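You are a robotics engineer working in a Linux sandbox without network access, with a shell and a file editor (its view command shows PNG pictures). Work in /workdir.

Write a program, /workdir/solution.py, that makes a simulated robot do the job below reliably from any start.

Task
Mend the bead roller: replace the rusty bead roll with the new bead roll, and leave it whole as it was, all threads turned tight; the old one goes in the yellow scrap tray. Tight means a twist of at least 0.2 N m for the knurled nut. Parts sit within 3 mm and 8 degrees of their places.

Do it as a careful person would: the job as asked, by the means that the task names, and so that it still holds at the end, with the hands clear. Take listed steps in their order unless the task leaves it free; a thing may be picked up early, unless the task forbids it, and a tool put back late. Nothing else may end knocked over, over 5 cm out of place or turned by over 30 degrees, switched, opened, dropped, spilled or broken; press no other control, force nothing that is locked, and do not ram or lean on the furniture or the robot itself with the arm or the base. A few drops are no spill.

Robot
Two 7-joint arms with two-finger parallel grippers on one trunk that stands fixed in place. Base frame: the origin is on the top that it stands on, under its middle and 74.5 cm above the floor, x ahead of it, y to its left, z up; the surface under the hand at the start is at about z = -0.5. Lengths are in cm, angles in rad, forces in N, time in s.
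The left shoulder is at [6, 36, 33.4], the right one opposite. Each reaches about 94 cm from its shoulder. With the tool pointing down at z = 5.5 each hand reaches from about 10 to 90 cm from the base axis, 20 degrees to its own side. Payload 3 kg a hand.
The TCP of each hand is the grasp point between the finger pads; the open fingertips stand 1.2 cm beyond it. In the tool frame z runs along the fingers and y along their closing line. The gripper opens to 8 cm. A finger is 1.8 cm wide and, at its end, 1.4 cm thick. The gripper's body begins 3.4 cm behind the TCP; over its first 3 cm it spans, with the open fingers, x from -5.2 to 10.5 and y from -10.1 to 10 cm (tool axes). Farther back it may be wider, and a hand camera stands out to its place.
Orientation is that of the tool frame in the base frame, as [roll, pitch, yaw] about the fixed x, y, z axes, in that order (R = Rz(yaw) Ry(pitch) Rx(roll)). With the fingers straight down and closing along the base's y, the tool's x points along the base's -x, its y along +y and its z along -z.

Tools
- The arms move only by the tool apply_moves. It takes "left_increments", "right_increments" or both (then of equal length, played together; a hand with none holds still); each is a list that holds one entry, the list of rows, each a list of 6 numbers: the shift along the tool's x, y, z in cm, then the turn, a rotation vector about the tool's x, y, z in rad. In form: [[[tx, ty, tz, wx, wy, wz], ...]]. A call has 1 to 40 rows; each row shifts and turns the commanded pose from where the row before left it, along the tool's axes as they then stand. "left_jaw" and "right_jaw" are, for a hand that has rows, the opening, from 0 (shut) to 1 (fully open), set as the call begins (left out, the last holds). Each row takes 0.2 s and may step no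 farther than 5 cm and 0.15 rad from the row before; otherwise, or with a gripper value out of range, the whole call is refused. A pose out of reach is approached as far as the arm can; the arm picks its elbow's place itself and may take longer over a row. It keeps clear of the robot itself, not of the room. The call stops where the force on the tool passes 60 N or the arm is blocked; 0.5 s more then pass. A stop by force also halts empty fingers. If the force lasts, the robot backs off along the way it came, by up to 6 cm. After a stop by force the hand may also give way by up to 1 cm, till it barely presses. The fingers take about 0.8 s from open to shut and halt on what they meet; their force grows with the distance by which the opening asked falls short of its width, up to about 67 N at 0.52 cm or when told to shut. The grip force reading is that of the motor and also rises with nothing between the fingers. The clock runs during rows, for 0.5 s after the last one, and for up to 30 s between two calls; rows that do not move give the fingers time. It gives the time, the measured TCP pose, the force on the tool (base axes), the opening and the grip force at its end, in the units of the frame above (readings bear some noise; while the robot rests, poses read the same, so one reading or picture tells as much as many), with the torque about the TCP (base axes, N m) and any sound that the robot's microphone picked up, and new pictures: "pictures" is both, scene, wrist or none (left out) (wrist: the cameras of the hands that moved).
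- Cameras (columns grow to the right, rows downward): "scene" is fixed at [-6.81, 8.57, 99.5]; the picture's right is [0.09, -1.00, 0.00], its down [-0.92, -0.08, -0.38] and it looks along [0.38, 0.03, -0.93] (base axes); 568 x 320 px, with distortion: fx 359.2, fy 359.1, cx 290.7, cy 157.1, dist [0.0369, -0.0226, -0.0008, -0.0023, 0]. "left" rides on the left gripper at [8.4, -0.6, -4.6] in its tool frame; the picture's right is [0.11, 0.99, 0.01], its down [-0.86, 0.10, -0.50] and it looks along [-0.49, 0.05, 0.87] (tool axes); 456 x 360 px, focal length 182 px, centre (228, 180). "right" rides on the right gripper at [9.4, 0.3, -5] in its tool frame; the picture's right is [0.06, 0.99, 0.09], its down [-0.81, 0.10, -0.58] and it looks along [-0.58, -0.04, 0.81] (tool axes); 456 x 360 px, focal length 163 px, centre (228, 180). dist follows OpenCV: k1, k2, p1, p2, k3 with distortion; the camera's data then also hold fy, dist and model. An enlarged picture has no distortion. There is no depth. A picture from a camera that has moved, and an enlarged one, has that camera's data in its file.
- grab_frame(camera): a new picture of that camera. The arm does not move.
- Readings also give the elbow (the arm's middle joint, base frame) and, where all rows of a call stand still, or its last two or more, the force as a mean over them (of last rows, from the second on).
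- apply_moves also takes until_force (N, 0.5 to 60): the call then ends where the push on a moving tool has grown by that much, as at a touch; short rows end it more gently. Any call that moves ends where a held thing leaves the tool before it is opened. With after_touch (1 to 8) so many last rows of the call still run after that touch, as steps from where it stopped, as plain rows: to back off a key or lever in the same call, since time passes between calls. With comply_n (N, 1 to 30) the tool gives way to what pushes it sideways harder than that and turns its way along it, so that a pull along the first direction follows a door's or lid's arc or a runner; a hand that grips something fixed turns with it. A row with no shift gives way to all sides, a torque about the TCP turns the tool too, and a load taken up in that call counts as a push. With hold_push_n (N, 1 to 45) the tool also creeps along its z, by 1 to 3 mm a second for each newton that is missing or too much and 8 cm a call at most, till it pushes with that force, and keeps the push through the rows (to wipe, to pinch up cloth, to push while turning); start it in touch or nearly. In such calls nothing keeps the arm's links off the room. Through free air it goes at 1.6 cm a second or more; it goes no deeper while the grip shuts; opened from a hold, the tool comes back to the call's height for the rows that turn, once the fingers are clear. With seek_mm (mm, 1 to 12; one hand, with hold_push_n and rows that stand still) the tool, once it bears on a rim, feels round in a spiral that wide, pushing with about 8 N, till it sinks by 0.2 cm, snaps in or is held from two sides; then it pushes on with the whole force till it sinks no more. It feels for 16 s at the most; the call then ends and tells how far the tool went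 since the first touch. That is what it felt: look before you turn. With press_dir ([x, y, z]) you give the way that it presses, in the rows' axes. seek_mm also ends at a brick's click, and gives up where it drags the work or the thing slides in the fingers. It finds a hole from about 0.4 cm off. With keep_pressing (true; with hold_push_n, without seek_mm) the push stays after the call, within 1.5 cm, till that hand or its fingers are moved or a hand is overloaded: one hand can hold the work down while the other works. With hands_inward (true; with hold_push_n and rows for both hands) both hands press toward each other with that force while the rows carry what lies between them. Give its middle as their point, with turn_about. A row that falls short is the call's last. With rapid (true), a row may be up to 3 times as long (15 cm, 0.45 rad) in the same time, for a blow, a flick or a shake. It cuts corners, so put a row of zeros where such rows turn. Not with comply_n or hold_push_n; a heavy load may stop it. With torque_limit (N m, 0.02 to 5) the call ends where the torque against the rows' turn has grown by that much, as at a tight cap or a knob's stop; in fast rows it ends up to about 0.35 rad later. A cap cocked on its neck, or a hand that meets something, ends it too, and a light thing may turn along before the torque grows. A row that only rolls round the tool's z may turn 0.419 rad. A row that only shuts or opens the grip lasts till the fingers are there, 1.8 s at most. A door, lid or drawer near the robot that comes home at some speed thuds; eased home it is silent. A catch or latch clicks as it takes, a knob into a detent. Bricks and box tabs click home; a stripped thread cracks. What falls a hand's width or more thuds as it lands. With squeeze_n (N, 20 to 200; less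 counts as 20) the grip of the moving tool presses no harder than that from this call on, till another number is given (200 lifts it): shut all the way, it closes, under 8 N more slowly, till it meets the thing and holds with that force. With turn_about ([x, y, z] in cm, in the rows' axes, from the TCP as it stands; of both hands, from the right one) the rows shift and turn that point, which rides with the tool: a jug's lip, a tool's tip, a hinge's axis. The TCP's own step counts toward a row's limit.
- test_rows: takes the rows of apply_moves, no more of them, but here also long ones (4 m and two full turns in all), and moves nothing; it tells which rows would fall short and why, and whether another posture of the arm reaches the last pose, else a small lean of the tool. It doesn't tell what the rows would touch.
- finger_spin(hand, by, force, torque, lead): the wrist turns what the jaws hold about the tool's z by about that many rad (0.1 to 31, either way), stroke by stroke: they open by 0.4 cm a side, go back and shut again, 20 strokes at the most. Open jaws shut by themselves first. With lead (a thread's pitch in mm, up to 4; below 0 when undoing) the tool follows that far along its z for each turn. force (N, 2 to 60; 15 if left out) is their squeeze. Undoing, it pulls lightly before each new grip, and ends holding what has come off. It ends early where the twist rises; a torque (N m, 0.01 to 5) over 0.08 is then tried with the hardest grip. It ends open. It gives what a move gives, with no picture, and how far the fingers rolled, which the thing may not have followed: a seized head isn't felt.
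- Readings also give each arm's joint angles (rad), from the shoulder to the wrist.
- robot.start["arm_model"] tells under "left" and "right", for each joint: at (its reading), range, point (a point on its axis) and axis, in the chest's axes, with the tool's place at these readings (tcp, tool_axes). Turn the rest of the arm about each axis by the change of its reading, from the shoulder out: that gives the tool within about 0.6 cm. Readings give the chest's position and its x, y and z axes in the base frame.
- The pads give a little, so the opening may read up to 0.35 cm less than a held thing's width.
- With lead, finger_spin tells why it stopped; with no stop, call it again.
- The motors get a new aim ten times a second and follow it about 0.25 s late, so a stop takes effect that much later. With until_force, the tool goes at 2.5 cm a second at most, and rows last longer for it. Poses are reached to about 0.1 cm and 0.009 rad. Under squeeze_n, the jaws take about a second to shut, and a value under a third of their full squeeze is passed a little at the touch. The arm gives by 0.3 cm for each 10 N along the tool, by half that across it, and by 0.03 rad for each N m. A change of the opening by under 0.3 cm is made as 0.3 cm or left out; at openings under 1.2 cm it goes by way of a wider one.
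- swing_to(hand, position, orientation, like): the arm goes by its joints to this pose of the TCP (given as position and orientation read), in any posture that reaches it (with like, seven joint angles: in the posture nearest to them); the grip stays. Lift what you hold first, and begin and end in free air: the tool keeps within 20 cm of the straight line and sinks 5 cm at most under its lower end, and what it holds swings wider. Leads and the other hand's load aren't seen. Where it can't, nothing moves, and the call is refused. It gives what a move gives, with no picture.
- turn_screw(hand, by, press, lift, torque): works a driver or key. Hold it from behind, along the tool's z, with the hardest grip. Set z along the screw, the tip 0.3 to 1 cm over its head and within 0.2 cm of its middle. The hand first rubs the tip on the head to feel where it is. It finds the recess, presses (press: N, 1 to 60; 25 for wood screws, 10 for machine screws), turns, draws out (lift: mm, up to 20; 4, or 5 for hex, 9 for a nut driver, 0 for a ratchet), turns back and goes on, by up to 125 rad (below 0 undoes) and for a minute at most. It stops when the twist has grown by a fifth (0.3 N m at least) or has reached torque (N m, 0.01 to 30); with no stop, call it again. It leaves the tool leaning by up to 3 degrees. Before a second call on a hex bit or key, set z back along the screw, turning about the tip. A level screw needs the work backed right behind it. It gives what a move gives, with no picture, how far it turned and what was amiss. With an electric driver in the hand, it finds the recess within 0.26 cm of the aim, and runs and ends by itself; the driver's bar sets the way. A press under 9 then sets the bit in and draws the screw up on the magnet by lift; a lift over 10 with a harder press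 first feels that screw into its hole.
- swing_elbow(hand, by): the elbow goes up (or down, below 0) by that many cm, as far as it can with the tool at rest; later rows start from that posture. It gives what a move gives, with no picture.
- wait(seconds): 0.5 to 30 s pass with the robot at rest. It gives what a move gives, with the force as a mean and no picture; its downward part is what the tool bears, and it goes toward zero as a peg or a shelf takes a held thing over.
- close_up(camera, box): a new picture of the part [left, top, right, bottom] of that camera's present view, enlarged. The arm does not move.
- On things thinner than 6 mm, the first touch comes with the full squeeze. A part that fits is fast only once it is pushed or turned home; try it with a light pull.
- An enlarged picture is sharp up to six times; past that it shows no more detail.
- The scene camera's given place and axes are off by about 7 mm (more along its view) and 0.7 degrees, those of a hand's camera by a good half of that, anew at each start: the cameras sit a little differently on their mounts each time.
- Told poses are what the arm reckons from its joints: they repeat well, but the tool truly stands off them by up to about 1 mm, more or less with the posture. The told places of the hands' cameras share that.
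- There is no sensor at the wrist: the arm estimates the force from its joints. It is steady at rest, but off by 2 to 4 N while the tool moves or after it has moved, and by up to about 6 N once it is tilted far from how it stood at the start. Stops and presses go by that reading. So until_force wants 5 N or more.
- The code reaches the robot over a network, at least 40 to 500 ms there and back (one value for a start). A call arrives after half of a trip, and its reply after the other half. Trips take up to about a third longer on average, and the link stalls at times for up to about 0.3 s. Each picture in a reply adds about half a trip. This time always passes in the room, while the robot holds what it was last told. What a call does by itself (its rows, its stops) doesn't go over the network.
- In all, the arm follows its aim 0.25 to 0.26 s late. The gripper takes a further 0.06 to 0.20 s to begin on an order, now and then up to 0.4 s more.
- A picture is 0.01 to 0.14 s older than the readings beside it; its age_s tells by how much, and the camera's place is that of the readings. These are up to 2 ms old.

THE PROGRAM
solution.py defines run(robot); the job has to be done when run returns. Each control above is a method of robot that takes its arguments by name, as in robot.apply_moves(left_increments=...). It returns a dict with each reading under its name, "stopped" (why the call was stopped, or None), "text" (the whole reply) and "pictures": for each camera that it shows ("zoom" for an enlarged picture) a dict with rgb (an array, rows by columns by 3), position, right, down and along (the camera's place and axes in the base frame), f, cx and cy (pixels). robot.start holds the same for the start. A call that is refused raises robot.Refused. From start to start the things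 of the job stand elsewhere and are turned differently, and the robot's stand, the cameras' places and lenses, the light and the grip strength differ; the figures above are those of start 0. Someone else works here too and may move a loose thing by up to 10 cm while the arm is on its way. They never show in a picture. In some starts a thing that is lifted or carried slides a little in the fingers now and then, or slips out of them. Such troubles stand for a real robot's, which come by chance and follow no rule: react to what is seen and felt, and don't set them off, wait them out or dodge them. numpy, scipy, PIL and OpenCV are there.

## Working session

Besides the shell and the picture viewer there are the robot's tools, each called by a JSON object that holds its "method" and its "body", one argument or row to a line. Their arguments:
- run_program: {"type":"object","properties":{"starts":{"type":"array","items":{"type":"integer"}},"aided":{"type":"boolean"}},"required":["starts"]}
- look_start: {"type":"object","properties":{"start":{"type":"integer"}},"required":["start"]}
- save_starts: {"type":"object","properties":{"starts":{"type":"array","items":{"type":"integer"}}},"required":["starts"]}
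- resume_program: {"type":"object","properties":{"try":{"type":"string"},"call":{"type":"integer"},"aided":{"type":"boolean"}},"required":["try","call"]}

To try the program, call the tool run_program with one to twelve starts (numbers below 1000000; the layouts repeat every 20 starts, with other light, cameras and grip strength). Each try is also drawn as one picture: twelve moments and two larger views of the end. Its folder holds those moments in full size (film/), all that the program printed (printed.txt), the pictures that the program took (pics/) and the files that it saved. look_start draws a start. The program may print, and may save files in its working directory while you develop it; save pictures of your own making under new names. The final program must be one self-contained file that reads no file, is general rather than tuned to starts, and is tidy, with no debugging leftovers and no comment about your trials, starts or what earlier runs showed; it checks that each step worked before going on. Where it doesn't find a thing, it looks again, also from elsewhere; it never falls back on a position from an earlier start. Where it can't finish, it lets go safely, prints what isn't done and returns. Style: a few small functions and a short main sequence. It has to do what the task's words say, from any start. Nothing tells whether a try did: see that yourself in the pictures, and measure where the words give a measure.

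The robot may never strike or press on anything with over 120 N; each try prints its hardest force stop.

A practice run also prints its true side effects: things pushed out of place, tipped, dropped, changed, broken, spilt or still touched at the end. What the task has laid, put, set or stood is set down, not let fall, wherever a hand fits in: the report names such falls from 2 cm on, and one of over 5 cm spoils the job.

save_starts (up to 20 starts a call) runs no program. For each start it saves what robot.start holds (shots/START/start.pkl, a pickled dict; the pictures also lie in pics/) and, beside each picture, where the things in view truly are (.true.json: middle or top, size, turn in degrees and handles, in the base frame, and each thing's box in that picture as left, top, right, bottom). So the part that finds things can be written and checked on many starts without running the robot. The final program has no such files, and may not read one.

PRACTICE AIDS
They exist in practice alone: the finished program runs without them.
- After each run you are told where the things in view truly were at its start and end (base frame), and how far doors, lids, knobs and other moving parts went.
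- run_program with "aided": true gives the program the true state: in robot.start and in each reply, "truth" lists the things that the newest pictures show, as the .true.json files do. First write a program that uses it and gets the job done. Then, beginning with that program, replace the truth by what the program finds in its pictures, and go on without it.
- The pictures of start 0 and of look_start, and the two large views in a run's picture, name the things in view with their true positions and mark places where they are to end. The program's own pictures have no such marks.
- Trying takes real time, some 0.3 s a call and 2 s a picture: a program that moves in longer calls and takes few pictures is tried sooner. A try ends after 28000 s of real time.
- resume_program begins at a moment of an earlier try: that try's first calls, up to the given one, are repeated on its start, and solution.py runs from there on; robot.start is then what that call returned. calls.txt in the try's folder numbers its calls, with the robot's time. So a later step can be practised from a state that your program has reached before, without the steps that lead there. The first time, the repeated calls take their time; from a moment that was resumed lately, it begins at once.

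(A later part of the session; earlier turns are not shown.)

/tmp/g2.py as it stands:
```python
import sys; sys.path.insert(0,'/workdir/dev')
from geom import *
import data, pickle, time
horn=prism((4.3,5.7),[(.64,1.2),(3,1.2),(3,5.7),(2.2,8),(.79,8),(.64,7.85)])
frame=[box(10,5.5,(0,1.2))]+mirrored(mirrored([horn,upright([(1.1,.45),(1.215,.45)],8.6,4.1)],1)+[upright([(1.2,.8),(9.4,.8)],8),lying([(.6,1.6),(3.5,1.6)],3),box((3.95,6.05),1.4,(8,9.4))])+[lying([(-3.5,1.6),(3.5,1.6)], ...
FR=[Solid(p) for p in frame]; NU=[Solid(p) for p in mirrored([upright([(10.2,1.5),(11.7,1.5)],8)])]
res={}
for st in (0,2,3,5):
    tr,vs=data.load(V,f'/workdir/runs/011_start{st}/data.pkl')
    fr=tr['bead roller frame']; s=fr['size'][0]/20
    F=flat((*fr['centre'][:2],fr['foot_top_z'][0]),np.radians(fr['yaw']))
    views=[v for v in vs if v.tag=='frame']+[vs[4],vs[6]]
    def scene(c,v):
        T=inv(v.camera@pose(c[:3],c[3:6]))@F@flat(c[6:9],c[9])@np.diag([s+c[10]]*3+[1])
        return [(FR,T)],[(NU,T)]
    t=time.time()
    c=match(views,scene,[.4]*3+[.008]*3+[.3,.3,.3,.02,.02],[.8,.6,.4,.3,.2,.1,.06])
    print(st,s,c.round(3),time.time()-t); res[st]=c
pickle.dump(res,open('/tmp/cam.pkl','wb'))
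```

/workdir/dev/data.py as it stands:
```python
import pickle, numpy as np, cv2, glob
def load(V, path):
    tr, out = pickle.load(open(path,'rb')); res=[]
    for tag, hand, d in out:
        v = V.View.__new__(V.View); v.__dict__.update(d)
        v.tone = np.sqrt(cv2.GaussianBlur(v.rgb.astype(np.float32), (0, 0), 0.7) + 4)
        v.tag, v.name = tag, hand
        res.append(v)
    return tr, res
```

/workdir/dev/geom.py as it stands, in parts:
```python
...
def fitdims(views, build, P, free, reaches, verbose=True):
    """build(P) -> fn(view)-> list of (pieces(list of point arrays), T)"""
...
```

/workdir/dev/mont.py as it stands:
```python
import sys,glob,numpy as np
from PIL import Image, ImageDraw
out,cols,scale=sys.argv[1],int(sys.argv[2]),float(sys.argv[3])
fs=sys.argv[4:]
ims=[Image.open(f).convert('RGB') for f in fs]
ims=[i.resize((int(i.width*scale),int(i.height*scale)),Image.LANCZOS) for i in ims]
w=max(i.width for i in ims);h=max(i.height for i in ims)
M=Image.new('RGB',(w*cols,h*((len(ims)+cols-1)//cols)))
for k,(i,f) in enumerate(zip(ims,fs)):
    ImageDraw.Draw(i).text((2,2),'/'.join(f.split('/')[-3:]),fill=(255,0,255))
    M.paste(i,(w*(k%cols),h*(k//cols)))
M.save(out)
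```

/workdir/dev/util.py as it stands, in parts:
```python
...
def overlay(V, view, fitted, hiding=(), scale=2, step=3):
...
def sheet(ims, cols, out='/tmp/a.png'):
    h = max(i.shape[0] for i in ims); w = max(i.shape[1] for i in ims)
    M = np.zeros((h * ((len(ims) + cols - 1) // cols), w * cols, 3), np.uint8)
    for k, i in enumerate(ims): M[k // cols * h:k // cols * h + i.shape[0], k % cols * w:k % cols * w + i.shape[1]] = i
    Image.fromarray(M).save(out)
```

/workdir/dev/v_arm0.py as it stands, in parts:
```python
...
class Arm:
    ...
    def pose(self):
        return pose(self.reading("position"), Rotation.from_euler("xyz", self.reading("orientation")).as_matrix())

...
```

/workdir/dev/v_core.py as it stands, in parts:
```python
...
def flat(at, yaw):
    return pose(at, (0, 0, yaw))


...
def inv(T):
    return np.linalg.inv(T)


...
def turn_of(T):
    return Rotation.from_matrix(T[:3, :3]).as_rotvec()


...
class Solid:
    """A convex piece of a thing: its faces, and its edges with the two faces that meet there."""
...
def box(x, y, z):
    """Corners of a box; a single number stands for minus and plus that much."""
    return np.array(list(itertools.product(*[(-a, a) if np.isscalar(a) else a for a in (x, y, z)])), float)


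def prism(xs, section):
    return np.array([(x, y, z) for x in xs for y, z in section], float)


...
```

```bash
cd /workdir && cat > /tmp/g3.py <<'E'
exec(open('/tmp/g2.py').read().split('res={}')[0])
res=pickle.load(open('/tmp/cam.pkl','rb'))
P=dict(px=.88,py=.9,py2=.9,p0=0.,pz=-.62,tx=.88,ty=1.4,sx=.9,sx2=1.05,si=.75,so=1.55,sz=-2.5,si2=1.75,so2=2.6,tz=1.15,nr=1.45,nt=11.6)
allv=[]
for st in res:
    tr,vs=data.load(V,f'/workdir/runs/011_start{st}/data.pkl'); fr=tr['bead roller frame']
    for i in range(11): P[f'c{st}_{i}']=res[st][i]*(10 if i in(3,4,5,9,10) else 1)
    for i,v in enumerate(vs):
        if v.name=='right' and (v.tag in('frame','fingers') or i==6):
            v.st=st; v.s=fr['size'][0]/20; v.F=flat((*fr['centre'][:2],fr['foot_top_z'][0]),np.radians(fr['yaw'])); allv.append(v)
def build(P):
    g=type('g',(),P)
    fing=[prism((-g.px,g.px),[(g.p0,g.pz),(g.py,g.pz),(g.py2,1.2),(g.p0,1.2)]),prism((-g.tx,g.tx),[(g.py,g.pz),(g.ty,g.pz),(g.ty,g.tz-.15),(g.ty-.2,1.2),(g.py2,1.2)]),np.vstack([box(g.sx,(g.si,g.so),(g.pz,)),box(g.sx2,(g.si2,g.so2),(g.sz,))])]
    def sc(v):
        c=np.array([P[f'c{v.st}_{i}'] for i in range(11)])
        C=inv(v.camera@pose(c[:3],c[3:6]/10))
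        if v.tag=='fingers': return [(fing,C@v.hand@flat((0,0,0),a)@pose((0,v.opening/2,0))) for a in (0,np.pi)]
        return [(frame,C@v.F@flat(c[6:9],c[9]/10)@np.diag([v.s+c[10]/10]*3+[1]))]
    return sc
sc=build(P)
fv=[v for v in allv if v.tag=='fingers']
sheet([overlay(V,v,[([Solid(p) for p in ps],T) for ps,T in sc(v)],scale=1.4) for v in fv if v.opening<5][:6],3)
pickle.dump(P,open('/tmp/P3.pkl','wb'))
E
python3 /tmp/g3.py
```

```text
(no output)
```

View /tmp/a.png

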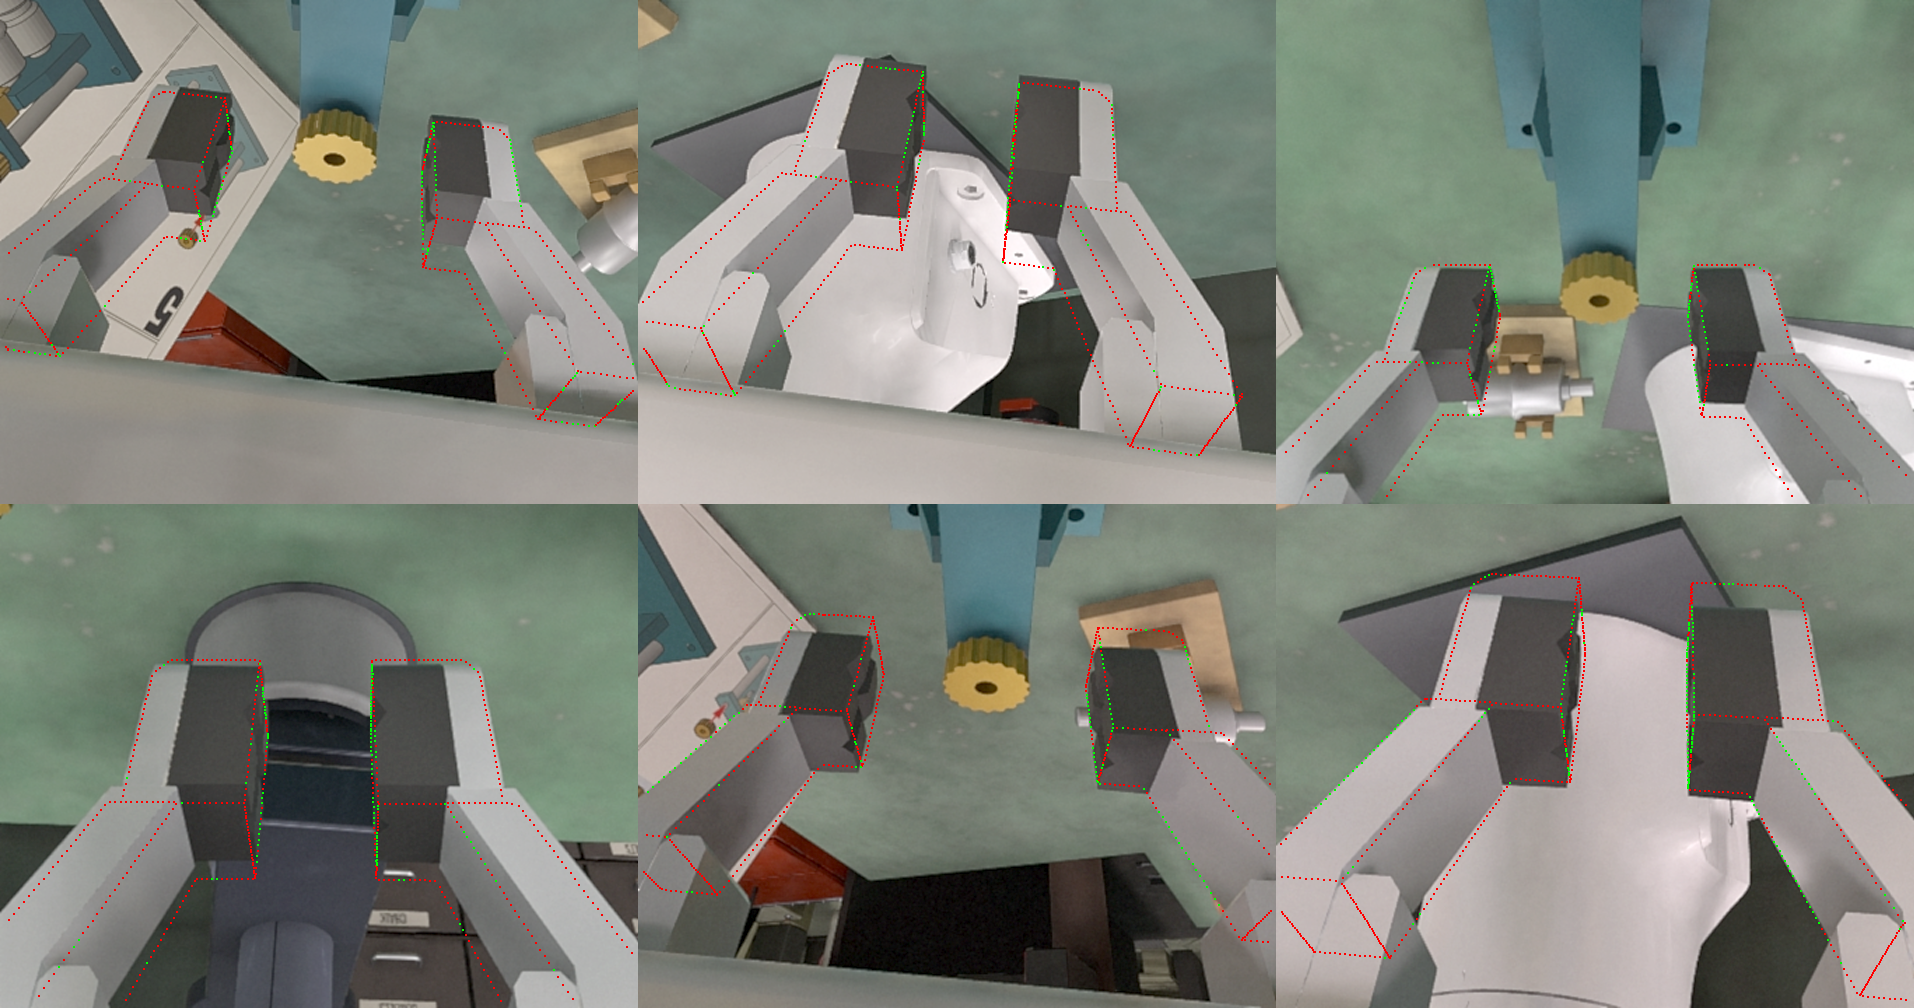

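```bash
cd /workdir && cat > /tmp/g4.py <<'E'
exec(open('/tmp/g3.py').read().split('sc=build(P)')[0])
P.update(pz=-.52,tx=.84,sx=.84,si=.8,si2=1.85,so2=2.7)
for st in res:
    v=[v for v in allv if v.st==st][0]; M=inv(v.hand)@v.camera
    d=M[:3,:3].T@np.array([0,0,res[st][8]-.03])
    for i in range(3): P[f'c{st}_{i}']+=d[i]
    P[f'c{st}_8']=0.03
fv=[v for v in allv if v.tag=='fingers']
P=fitdims(allv,build,P,[k for k in P if k[0]=='c'],[.15,.1])
P=fitdims(allv,build,P,[k for k in P if k not in('nr','nt','tx','sz','sx')],[.12,.1,.07,.05,.03,.03])
sc=build(P)
sheet([overlay(V,v,[([Solid(p) for p in ps],T) for ps,T in sc(v)],scale=1.4) for v in [v for v in fv if v.opening<5][:4]+fv[-3:-1]],3)
pickle.dump(P,open('/tmp/P3.pkl','wb'))
E
time python3 /tmp/g4.py
```

```text
0.15 18690 med 0.5 inl 0.64
0.1 18670 med 0.44 inl 0.7
{'c0_0': 0.34, 'c0_1': 0.128, 'c0_2': -0.557, 'c0_3': 0.031, 'c0_4': 0.01, 'c0_5': 0.001, 'c0_6': -0.021, 'c0_7': 0.034, 'c0_8': 0.211, 'c0_9': 0.015, 'c0_10': -0.119, 'c2_0': 0.103, 'c2_1': -0.306, 'c2_2': -0.25, 'c2_3': -0.043, 'c2_4': 0.036, 'c2_5': -0.06, 'c2_6': 0.084, 'c2_7': 0.068, 'c2_8': 0.15, 'c2_9': 0.101, 'c2_10': -0.137, 'c3_0': -0.155, 'c3_1': -0.04, 'c3_2': 0.7, 'c3_3': -0.049, 'c3_4': -0.061, 'c3_5': -0.031, 'c3_6': 0.058, 'c3_7': 0.032, 'c3_8': 0.221, 'c3_9': 0.041, 'c3_10': -0.169, 'c5_0': -0.443, 'c5_1': -0.504, 'c5_2': -0.016, 'c5_3': -0.035, 'c5_4': 0.07, 'c5_5': -0.057, 'c5_6': 0.019, 'c5_7': -0.005, 'c5_8': 0.245, 'c5_9': 0.128, 'c5_10': -0.116}
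0.12 18668 med 0.44 inl 0.71
0.1 18641 med 0.4 inl 0.74
0.07 18649 med 0.4 inl 0.74
0.05 18643 med 0.39 inl 0.74
0.03 18621 med 0.39 inl 0.74
0.03 18619 med 0.39 inl 0.74
{'px': 0.865, 'py': 0.935, 'py2': 0.925, 'p0': -0.003, 'pz': -0.481, 'ty': 1.44, 'sx2': 1.105, 'si': 0.77, 'so': 1.562, 'si2': 1.911, 'so2': 2.678, 'tz': 1.101, 'c0_0': 0.356, 'c0_1': 0.092, 'c0_2': -0.589, 'c0_3': 0.034, 'c0_4': 0.004, 'c0_5': 0.008, 'c0_6': -0.02, 'c0_7': 0.035, 'c0_8': 0.092, 'c0_9': 0.006, 'c0_10': -0.066, 'c2_0': 0.086, 'c2_1': -0.343, 'c2_2': -0.245, 'c2_3': -0.046, 'c2_4': 0.046, 'c2_5': -0.069, 'c2_6': 0.085, 'c2_7': 0.067, 'c2_8': 0.075, 'c2_9': 0.111, 'c2_10': -0.114, 'c3_0': -0.166, 'c3_1': -0.066, 'c3_2': 0.709, 'c3_3': -0.047, 'c3_4': -0.052, 'c3_5': -0.042, 'c3_6': 0.058, 'c3_7': 0.032, 'c3_8': 0.143, 'c3_9': 0.055, 'c3_10': -0.143, 'c5_0': -0.453, 'c5_1': -0.552, 'c5_2': -0.007, 'c5_3': -0.04, 'c5_4': 0.075, 'c5_5': -0.065, 'c5_6': 0.02, 'c5_7': -0.005, 'c5_8': 0.154, 'c5_9': 0.137, 'c5_10': -0.091}
real	0m9.529s
user	0m10.733s
sys	0m0.152s
```

View /tmp/a.png

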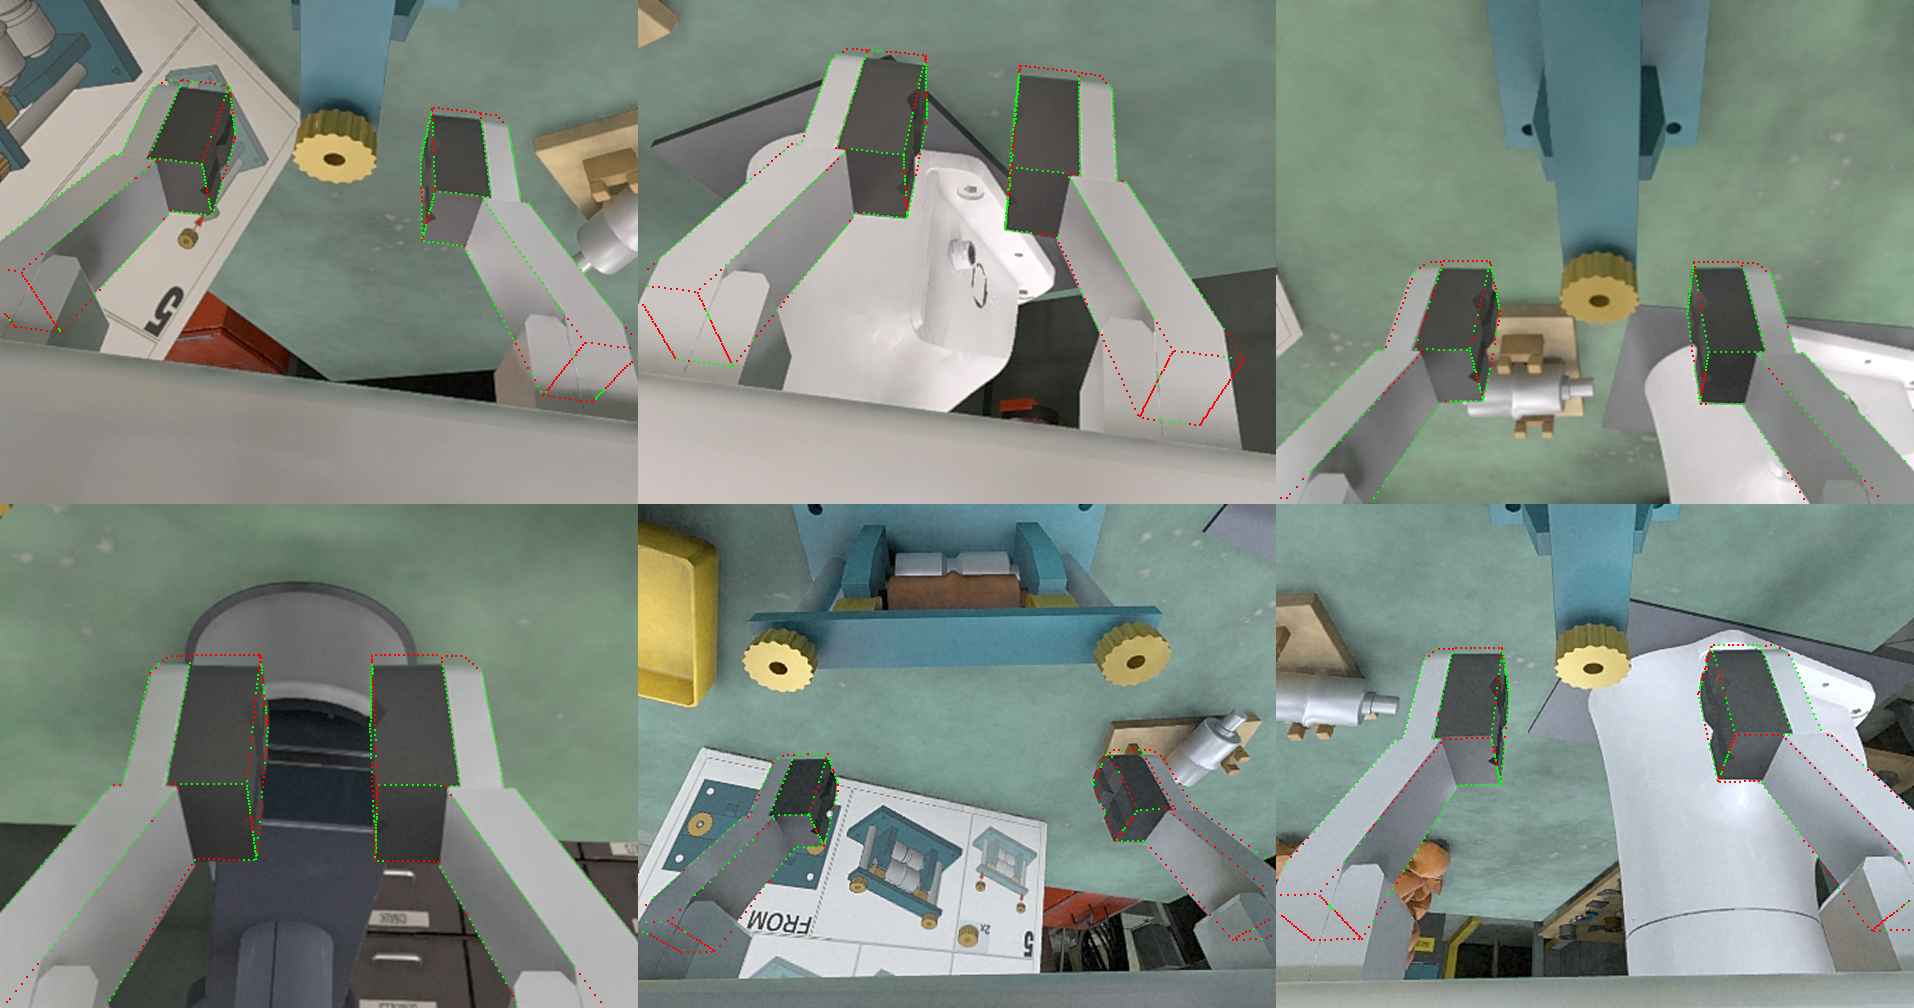

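```bash
cd /workdir && cat > /tmp/g5.py <<'E'
exec(open('/tmp/g3.py').read().split('sc=build(P)')[0])
P=pickle.load(open('/tmp/P3.pkl','rb')); P.update(tip=1.08,tz=1.0,ox=0,oa=0,fa=0,fb=0)
for st in res: P[f'c{st}_f']=0
for i,v in enumerate(allv):
    v.i=i
    if v.tag!='fingers':
        for a in range(6): P[f'v{i}_{a}']=0
def build(P):
    g=type('g',(),P)
    fing=[prism((-g.px,g.px),[(g.p0,g.pz),(g.py,g.pz),(g.py2,g.tip),(g.p0,g.tip)]),prism((-g.tx,g.tx),[(g.py,g.pz),(g.ty,g.pz),(g.ty,g.tz-.15),(g.ty-.2,g.tip),(g.py2,g.tip)]),np.vstack([box(g.sx,(g.si,g.so),(g.pz,)),box(g.sx2,(g.si2,g.so2),(g.sz,))])]
    def sc(v):
        c=np.array([P[f'c{v.st}_{i}'] for i in range(11)])
        C=np.diag([1+P[f'c{v.st}_f']/10]*2+[1,1])@inv(v.camera@pose(c[:3],c[3:6]/10))
        if v.tag=='fingers': return [(fing,C@v.hand@flat((0,0,0),a)@pose((g.ox,v.opening/2,0))) for a in (0,np.pi)]
        e=np.array([P[f'v{v.i}_{a}'] for a in range(6)])
        return [(frame,C@v.hand@pose(e[:3]*.1,e[3:]*.003)@inv(v.hand)@v.F@flat(c[6:9],c[9]/10)@np.diag([v.s+c[10]/10]*3+[1]))]
    return sc
fv=[v for v in allv if v.tag=='fingers']
fix=('nr','nt','tx','sz','sx','oa','fa','fb')
P=fitdims(allv,build,P,[k for k in P if k not in fix and k[0]!='v' and not k.endswith('_f')],[.07,.05,.03,.03])
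P=fitdims(allv,build,P,[k for k in P if k not in fix and k[0]!='v'],[.07,.05,.03,.03,.03])
sc=build(P)
sheet([overlay(V,v,[([Solid(p) for p in ps],T) for ps,T in sc(v)],scale=1.4) for v in [v for v in fv if v.opening<5][:4]+fv[-3:-1]],3)
pickle.dump(P,open('/tmp/P5.pkl','wb'))
for v in fv: print(v.st,(inv(v.hand)@v.camera)[:3,3].round(3),turn_of(inv(v.hand)@v.camera).round(4))
E
time python3 /tmp/g5.py
```

```text
0.07 18446 med 0.4 inl 0.74
0.05 18432 med 0.4 inl 0.75
0.03 18421 med 0.39 inl 0.75
0.03 18413 med 0.39 inl 0.75
{'px': 0.856, 'py': 0.937, 'py2': 0.93, 'p0': -0.008, 'pz': -0.472, 'ty': 1.44, 'sx2': 1.106, 'si': 0.771, 'so': 1.56, 'si2': 1.916, 'so2': 2.686, 'tz': 1.177, 'c0_0': 0.368, 'c0_1': 0.09, 'c0_2': -0.582, 'c0_3': 0.036, 'c0_4': -0.003, 'c0_5': 0.022, 'c0_6': -0.02, 'c0_7': 0.035, 'c0_8': 0.083, 'c0_9': -0.01, 'c0_10': -0.066, 'c2_0': 0.098, 'c2_1': -0.349, 'c2_2': -0.25, 'c2_3': -0.044, 'c2_4': 0.039, 'c2_5': -0.053, 'c2_6': 0.084, 'c2_7': 0.068, 'c2_8': 0.052, 'c2_9': 0.094, 'c2_10': -0.104, 'c3_0': -0.163, 'c3_1': -0.072, 'c3_2': 0.715, 'c3_3': -0.044, 'c3_4': -0.055, 'c3_5': -0.031, 'c3_6': 0.058, 'c3_7': 0.032, 'c3_8': 0.123, 'c3_9': 0.043, 'c3_10': -0.138, 'c5_0': -0.457, 'c5_1': -0.553, 'c5_2': 0.013, 'c5_3': -0.039, 'c5_4': 0.076, 'c5_5': -0.064, 'c5_6': 0.019, 'c5_7': -0.005, 'c5_8': 0.155, 'c5_9': 0.137, 'c5_10': -0.099, 'tip': 1.067, 'ox': -0.011}
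0.07 18438 med 0.39 inl 0.75
0.05 18461 med 0.39 inl 0.75
0.03 18460 med 0.39 inl 0.75
0.03 18448 med 0.39 inl 0.75
0.03 18453 med 0.39 inl 0.75
{'px': 0.856, 'py': 0.936, 'py2': 0.93, 'p0': -0.008, 'pz': -0.474, 'ty': 1.439, 'sx2': 1.108, 'si': 0.77, 'so': 1.559, 'si2': 1.914, 'so2': 2.685, 'tz': 1.171, 'c0_0': 0.371, 'c0_1': 0.086, 'c0_2': -0.531, 'c0_3': 0.03, 'c0_4': -0.005, 'c0_5': 0.023, 'c0_6': -0.022, 'c0_7': 0.035, 'c0_8': 0.081, 'c0_9': -0.013, 'c0_10': -0.05, 'c2_0': 0.1, 'c2_1': -0.35, 'c2_2': -0.225, 'c2_3': -0.05, 'c2_4': 0.038, 'c2_5': -0.051, 'c2_6': 0.083, 'c2_7': 0.068, 'c2_8': 0.069, 'c2_9': 0.092, 'c2_10': -0.104, 'c3_0': -0.165, 'c3_1': -0.071, 'c3_2': 0.745, 'c3_3': -0.047, 'c3_4': -0.055, 'c3_5': -0.033, 'c3_6': 0.058, 'c3_7': 0.032, 'c3_8': 0.115, 'c3_9': 0.045, 'c3_10': -0.122, 'c5_0': -0.447, 'c5_1': -0.562, 'c5_2': 0.069, 'c5_3': -0.053, 'c5_4': 0.07, 'c5_5': -0.057, 'c5_6': 0.016, 'c5_7': -0.005, 'c5_8': 0.167, 'c5_9': 0.126, 'c5_10': -0.086, 'tip': 1.061, 'ox': -0.011, 'c0_f': -0.05, 'c2_f': -0.023, 'c3_f': -0.037, 'c5_f': -0.063}
0 [ 9.395  0.254 -5.077] [-0.4218 -0.5339  1.4324]
0 [ 9.39   0.223 -5.08 ] [-0.4225 -0.5314  1.4381]
0 [ 9.371  0.206 -5.09 ] [-0.4233 -0.5307  1.4354]
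0 [ 9.365  0.188 -5.097] [-0.4239 -0.5312  1.4319]
0 [ 9.364  0.216 -5.078] [-0.423  -0.532   1.4351]
0 [ 9.37   0.228 -5.071] [-0.4249 -0.5327  1.4379]
0 [ 9.37   0.205 -4.981] [-0.4264 -0.5339  1.4349]
2 [ 9.139  0.183 -5.035] [-0.3934 -0.4274  1.5472]
2 [ 9.148  0.258 -5.054] [-0.3903 -0.4288  1.5515]
2 [ 9.186  0.267 -5.019] [-0.3931 -0.4297  1.548 ]
2 [ 9.105  0.223 -5.081] [-0.3921 -0.4275  1.5462]
2 [ 9.145  0.3   -5.06 ] [-0.389  -0.4285  1.5532]
2 [ 9.12   0.292 -5.043] [-0.3926 -0.4267  1.5529]
3 [ 8.573  0.518 -5.182] [-0.4423 -0.5533  1.5007]
3 [ 8.605  0.538 -5.215] [-0.4424 -0.5515  1.5097]
3 [ 8.56   0.505 -5.185] [-0.4419 -0.5508  1.5038]
3 [ 8.544  0.491 -5.196] [-0.4444 -0.5503  1.5042]
3 [ 8.576  0.493 -5.19 ] [-0.4423 -0.5513  1.5031]
3 [ 8.576  0.55  -5.177] [-0.4425 -0.5504  1.5098]
3 [ 8.593  0.521 -5.145] [-0.445  -0.5521  1.5085]
5 [ 8.729 -0.245 -4.85 ] [-0.4876 -0.4788  1.5221]
5 [ 8.728 -0.232 -4.847] [-0.492  -0.4806  1.5305]
5 [ 8.769 -0.293 -4.776] [-0.4947 -0.4817  1.5251]
5 [ 8.664 -0.347 -4.819] [-0.4954 -0.4756  1.5267]
5 [ 8.739 -0.237 -4.813] [-0.4916 -0.4811  1.5277]
5 [ 8.713 -0.213 -4.829] [-0.4925 -0.4843  1.5288]
real	0m11.416s
user	0m12.580s
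sys	0m0.208s
```

View /tmp/a.png

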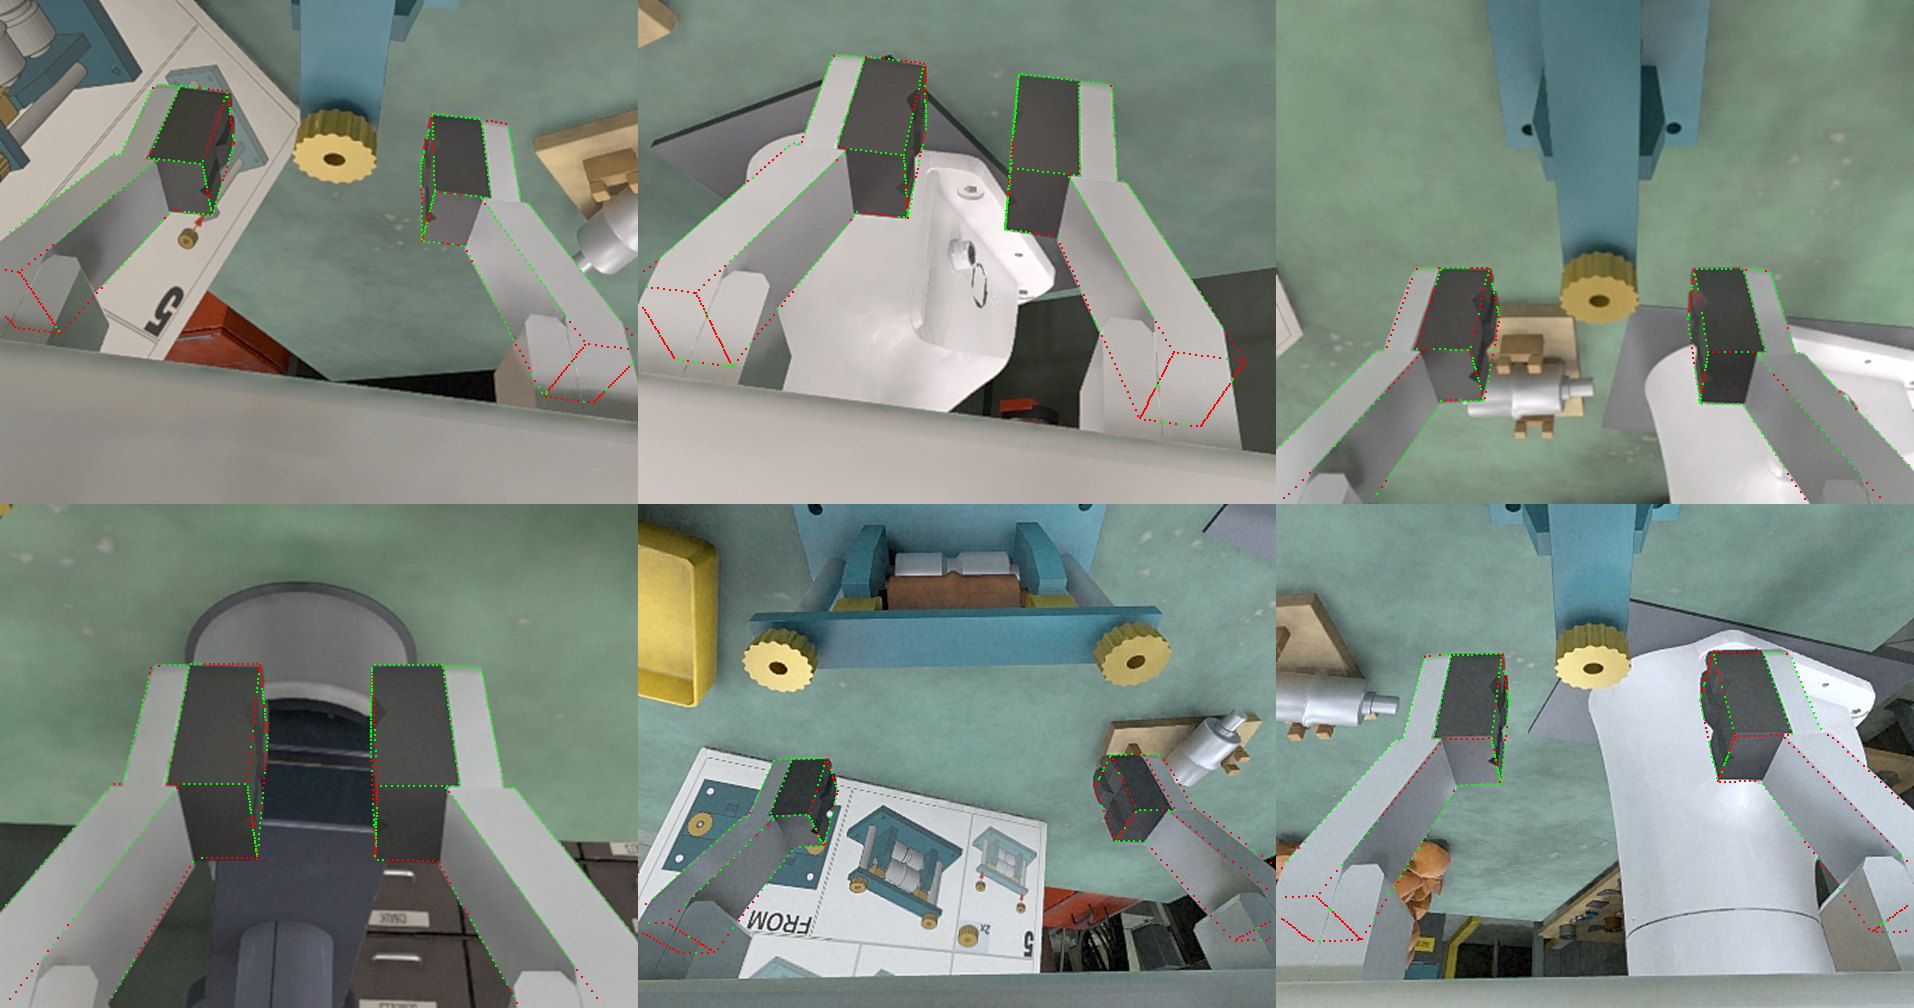

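```bash
cd /workdir && cat > /tmp/g6.py <<'E'
exec(open('/tmp/g5.py').read().split("fv=[v")[0])
P0=pickle.load(open('/tmp/P5.pkl','rb'))
for st in res: P0[f'c{st}_f']=0
P0['tz']=1.0
for st in res:
    vs=[v for v in allv if v.st==st]; Ms=[inv(v.hand)@v.camera for v in vs]
    M=pose(np.mean([m[:3,3] for m in Ms],0),np.mean([turn_of(m) for m in Ms],0))
    for v,m in zip(vs,Ms):
        v.M=M; v.h0=v.hand; v.c0=v.camera
        if st==5: d=m@inv(M); print(v.tag,d[:3,3].round(3),turn_of(d).round(4))
fix=('nr','nt','tx','sz','sx','oa','fa','fb','tz')
for mode in 'ba':
    for v in allv:
        v.hand,v.camera=(v.c0@inv(v.M),v.c0) if mode=='a' else (v.h0,v.h0@v.M)
    P=fitdims(allv,build,P0,[k for k in P if k not in fix and k[0]!='v' and not k.endswith('_f')],[.1,.07,.05,.03,.03,.03])
P=fitdims(allv,build,P,[k for k in P if k not in fix and k[0]!='v'],[.03,.03,.03])
sc=build(P)
fv=[v for v in allv if v.tag=='fingers']
sheet([overlay(V,v,[([Solid(p) for p in ps],T) for ps,T in sc(v)],scale=1.4) for v in [v for v in fv if v.opening<5][1:3]+fv[-3:-1]+[v for v in allv if v.tag=='frame'][-2:]],3)
E
time python3 /tmp/g6.py
```

```text
fingers [0.029 0.038 0.   ] [ 0.0037  0.0039 -0.0044]
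fingers [ 0.009  0.002 -0.026] [-0.0005  0.0007  0.0035]
survey [ 0.021 -0.007  0.024] [-0.0001 -0.0018 -0.0014]
fingers [ 0.039 -0.02   0.021] [ 0.0001 -0.0022 -0.0013]
frame [-0.052 -0.025  0.015] [-0.0043  0.0012 -0.0009]
fingers [-0.05  -0.048  0.006] [-0.0044  0.0013 -0.0018]
frame [0.023 0.012 0.016] [0.0008 0.0004 0.    ]
fingers [0.019 0.011 0.006] [0.0009 0.0004 0.0012]
frame [-0.018  0.022 -0.031] [ 0.0018 -0.002   0.0021]
fingers [-0.019  0.014 -0.031] [ 0.0018 -0.002   0.0031]
0.1 18346 med 0.51 inl 0.72
0.07 18344 med 0.36 inl 0.79
0.05 18339 med 0.35 inl 0.79
0.03 18341 med 0.34 inl 0.8
0.03 18343 med 0.34 inl 0.8
0.03 18335 med 0.34 inl 0.79
{'px': 0.867, 'py': 0.939, 'py2': 0.931, 'p0': -0.005, 'pz': -0.448, 'ty': 1.447, 'sx2': 1.111, 'si': 0.775, 'so': 1.568, 'si2': 1.933, 'so2': 2.701, 'c0_0': 0.34, 'c0_1': 0.074, 'c0_2': -0.578, 'c0_3': 0.034, 'c0_4': 0.015, 'c0_5': -0.001, 'c0_6': -0.036, 'c0_7': 0.038, 'c0_8': 0.025, 'c0_9': 0.014, 'c0_10': -0.046, 'c2_0': 0.174, 'c2_1': -0.353, 'c2_2': -0.231, 'c2_3': -0.03, 'c2_4': 0.006, 'c2_5': -0.007, 'c2_6': 0.044, 'c2_7': 0.047, 'c2_8': -0.062, 'c2_9': 0.041, 'c2_10': -0.072, 'c3_0': -0.174, 'c3_1': -0.091, 'c3_2': 0.734, 'c3_3': -0.039, 'c3_4': -0.041, 'c3_5': -0.042, 'c3_6': 0.055, 'c3_7': -0.003, 'c3_8': 0.044, 'c3_9': 0.062, 'c3_10': -0.114, 'c5_0': -0.402, 'c5_1': -0.56, 'c5_2': -0.013, 'c5_3': -0.03, 'c5_4': 0.047, 'c5_5': -0.034, 'c5_6': 0.024, 'c5_7': 0.003, 'c5_8': 0.001, 'c5_9': 0.104, 'c5_10': -0.031, 'tip': 1.077, 'ox': 0.001}
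0.1 18347 med 0.49 inl 0.74
0.07 18352 med 0.35 inl 0.8
0.05 18365 med 0.35 inl 0.8
0.03 18372 med 0.34 inl 0.8
0.03 18363 med 0.34 inl 0.8
0.03 18379 med 0.34 inl 0.8
{'px': 0.868, 'py': 0.938, 'py2': 0.931, 'p0': -0.004, 'pz': -0.446, 'ty': 1.447, 'sx2': 1.111, 'si': 0.776, 'so': 1.569, 'si2': 1.934, 'so2': 2.702, 'c0_0': 0.339, 'c0_1': 0.071, 'c0_2': -0.576, 'c0_3': 0.033, 'c0_4': 0.015, 'c0_5': -0.005, 'c0_6': -0.02, 'c0_7': 0.035, 'c0_8': 0.052, 'c0_9': 0.023, 'c0_10': -0.058, 'c2_0': 0.175, 'c2_1': -0.352, 'c2_2': -0.232, 'c2_3': -0.028, 'c2_4': 0.001, 'c2_5': -0.014, 'c2_6': 0.084, 'c2_7': 0.068, 'c2_8': -0.029, 'c2_9': 0.047, 'c2_10': -0.08, 'c3_0': -0.168, 'c3_1': -0.095, 'c3_2': 0.735, 'c3_3': -0.042, 'c3_4': -0.048, 'c3_5': -0.046, 'c3_6': 0.058, 'c3_7': 0.032, 'c3_8': 0.061, 'c3_9': 0.06, 'c3_10': -0.124, 'c5_0': -0.402, 'c5_1': -0.56, 'c5_2': -0.015, 'c5_3': -0.027, 'c5_4': 0.044, 'c5_5': -0.037, 'c5_6': 0.019, 'c5_7': -0.005, 'c5_8': 0.075, 'c5_9': 0.1, 'c5_10': -0.058, 'tip': 1.08, 'ox': 0.003}
0.03 18370 med 0.34 inl 0.8
0.03 18357 med 0.33 inl 0.8
0.03 18366 med 0.33 inl 0.8
{'px': 0.868, 'py': 0.938, 'py2': 0.931, 'p0': -0.004, 'pz': -0.451, 'ty': 1.447, 'sx2': 1.113, 'si': 0.777, 'so': 1.569, 'si2': 1.932, 'so2': 2.7, 'c0_0': 0.343, 'c0_1': 0.069, 'c0_2': -0.546, 'c0_3': 0.028, 'c0_4': 0.012, 'c0_5': -0.002, 'c0_6': -0.021, 'c0_7': 0.035, 'c0_8': 0.053, 'c0_9': 0.018, 'c0_10': -0.047, 'c2_0': 0.177, 'c2_1': -0.356, 'c2_2': -0.209, 'c2_3': -0.035, 'c2_4': -0.001, 'c2_5': -0.012, 'c2_6': 0.083, 'c2_7': 0.068, 'c2_8': -0.016, 'c2_9': 0.045, 'c2_10': -0.076, 'c3_0': -0.167, 'c3_1': -0.094, 'c3_2': 0.743, 'c3_3': -0.043, 'c3_4': -0.049, 'c3_5': -0.045, 'c3_6': 0.058, 'c3_7': 0.032, 'c3_8': 0.058, 'c3_9': 0.059, 'c3_10': -0.115, 'c5_0': -0.398, 'c5_1': -0.566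, 'c5_2': 0.025, 'c5_3': -0.037, 'c5_4': 0.042, 'c5_5': -0.036, 'c5_6': 0.015, 'c5_7': -0.005, 'c5_8': 0.083, 'c5_9': 0.097, 'c5_10': -0.047, 'tip': 1.072, 'ox': 0.003, 'c0_f': -0.033, 'c2_f': -0.027, 'c3_f': -0.015, 'c5_f': -0.048}
real	0m17.888s
user	0m20.102s
sys	0m0.172s
```

View /tmp/a.png

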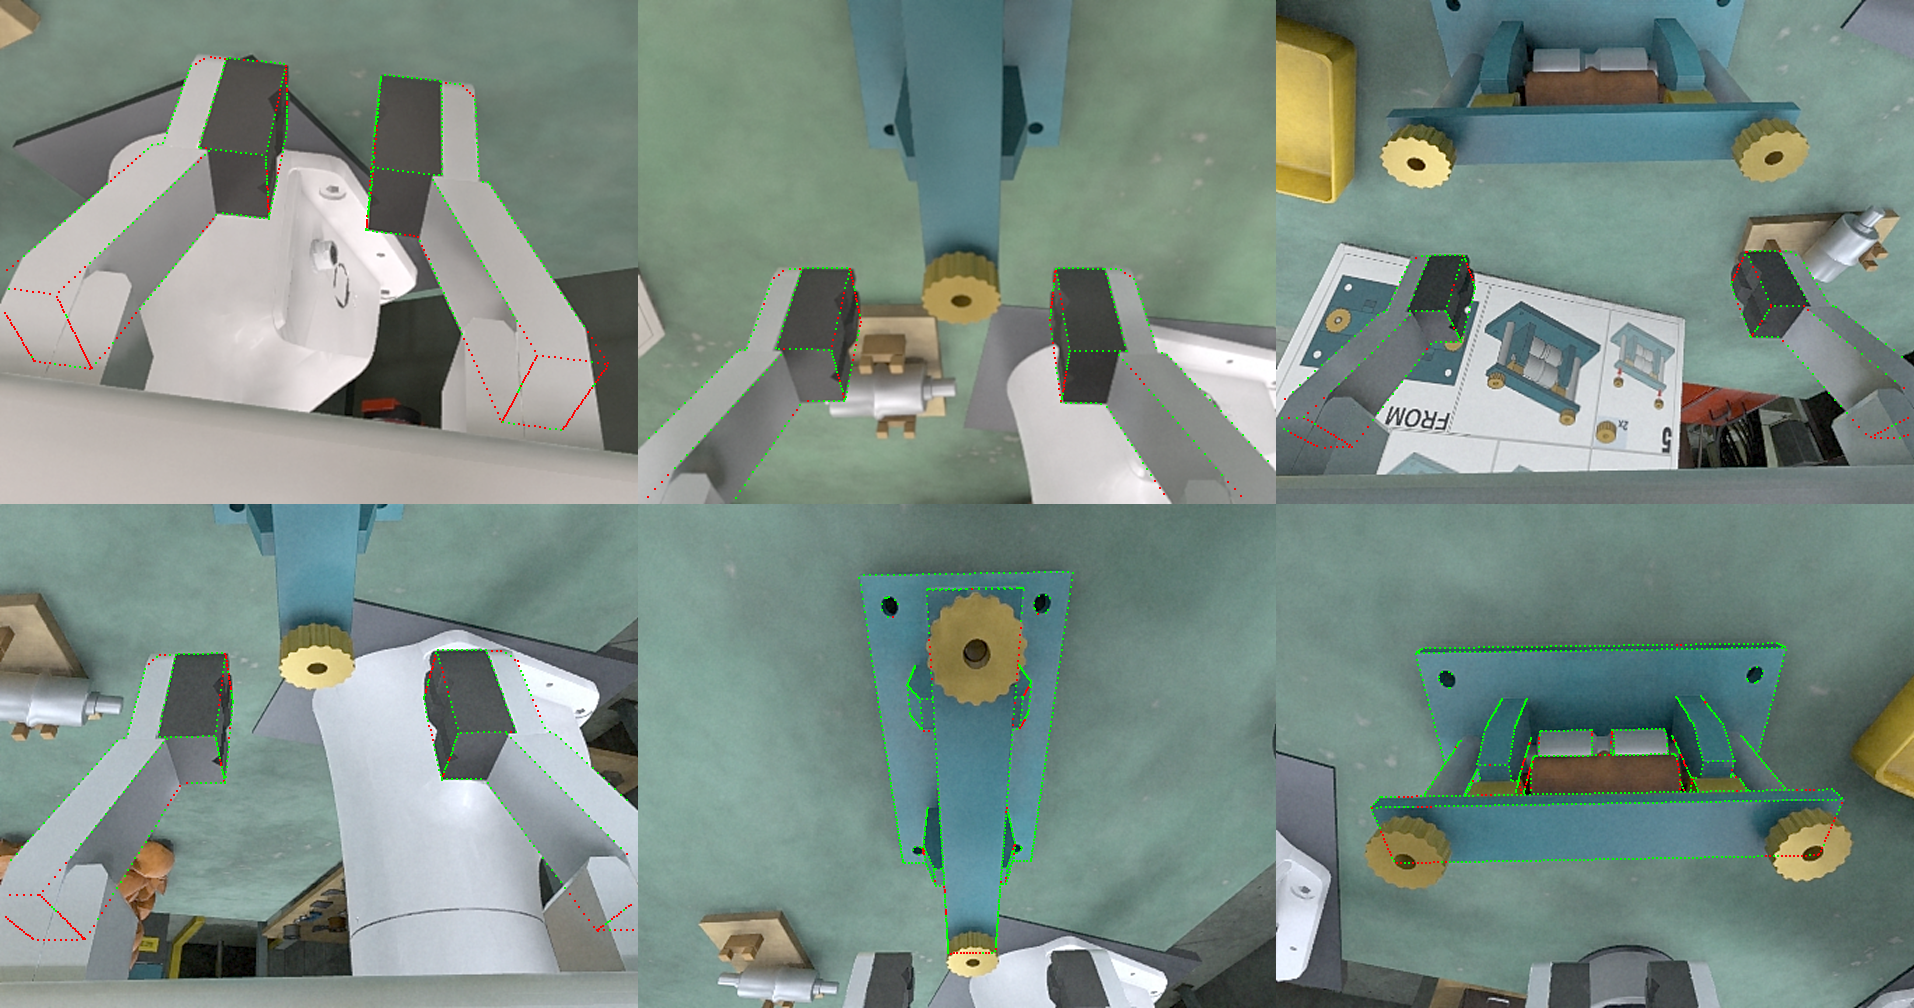

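```bash
cd /workdir
python3 dev/mont.py /tmp/a.png 4 1.05 runs/005_start0/pics/{134,153,158,161,164,127,146,097}_*.png runs/002_start0/pics/032_zoom.png runs/006_start0/pics/{005,012,015}_zoom.png
```

```text
(no output)
```

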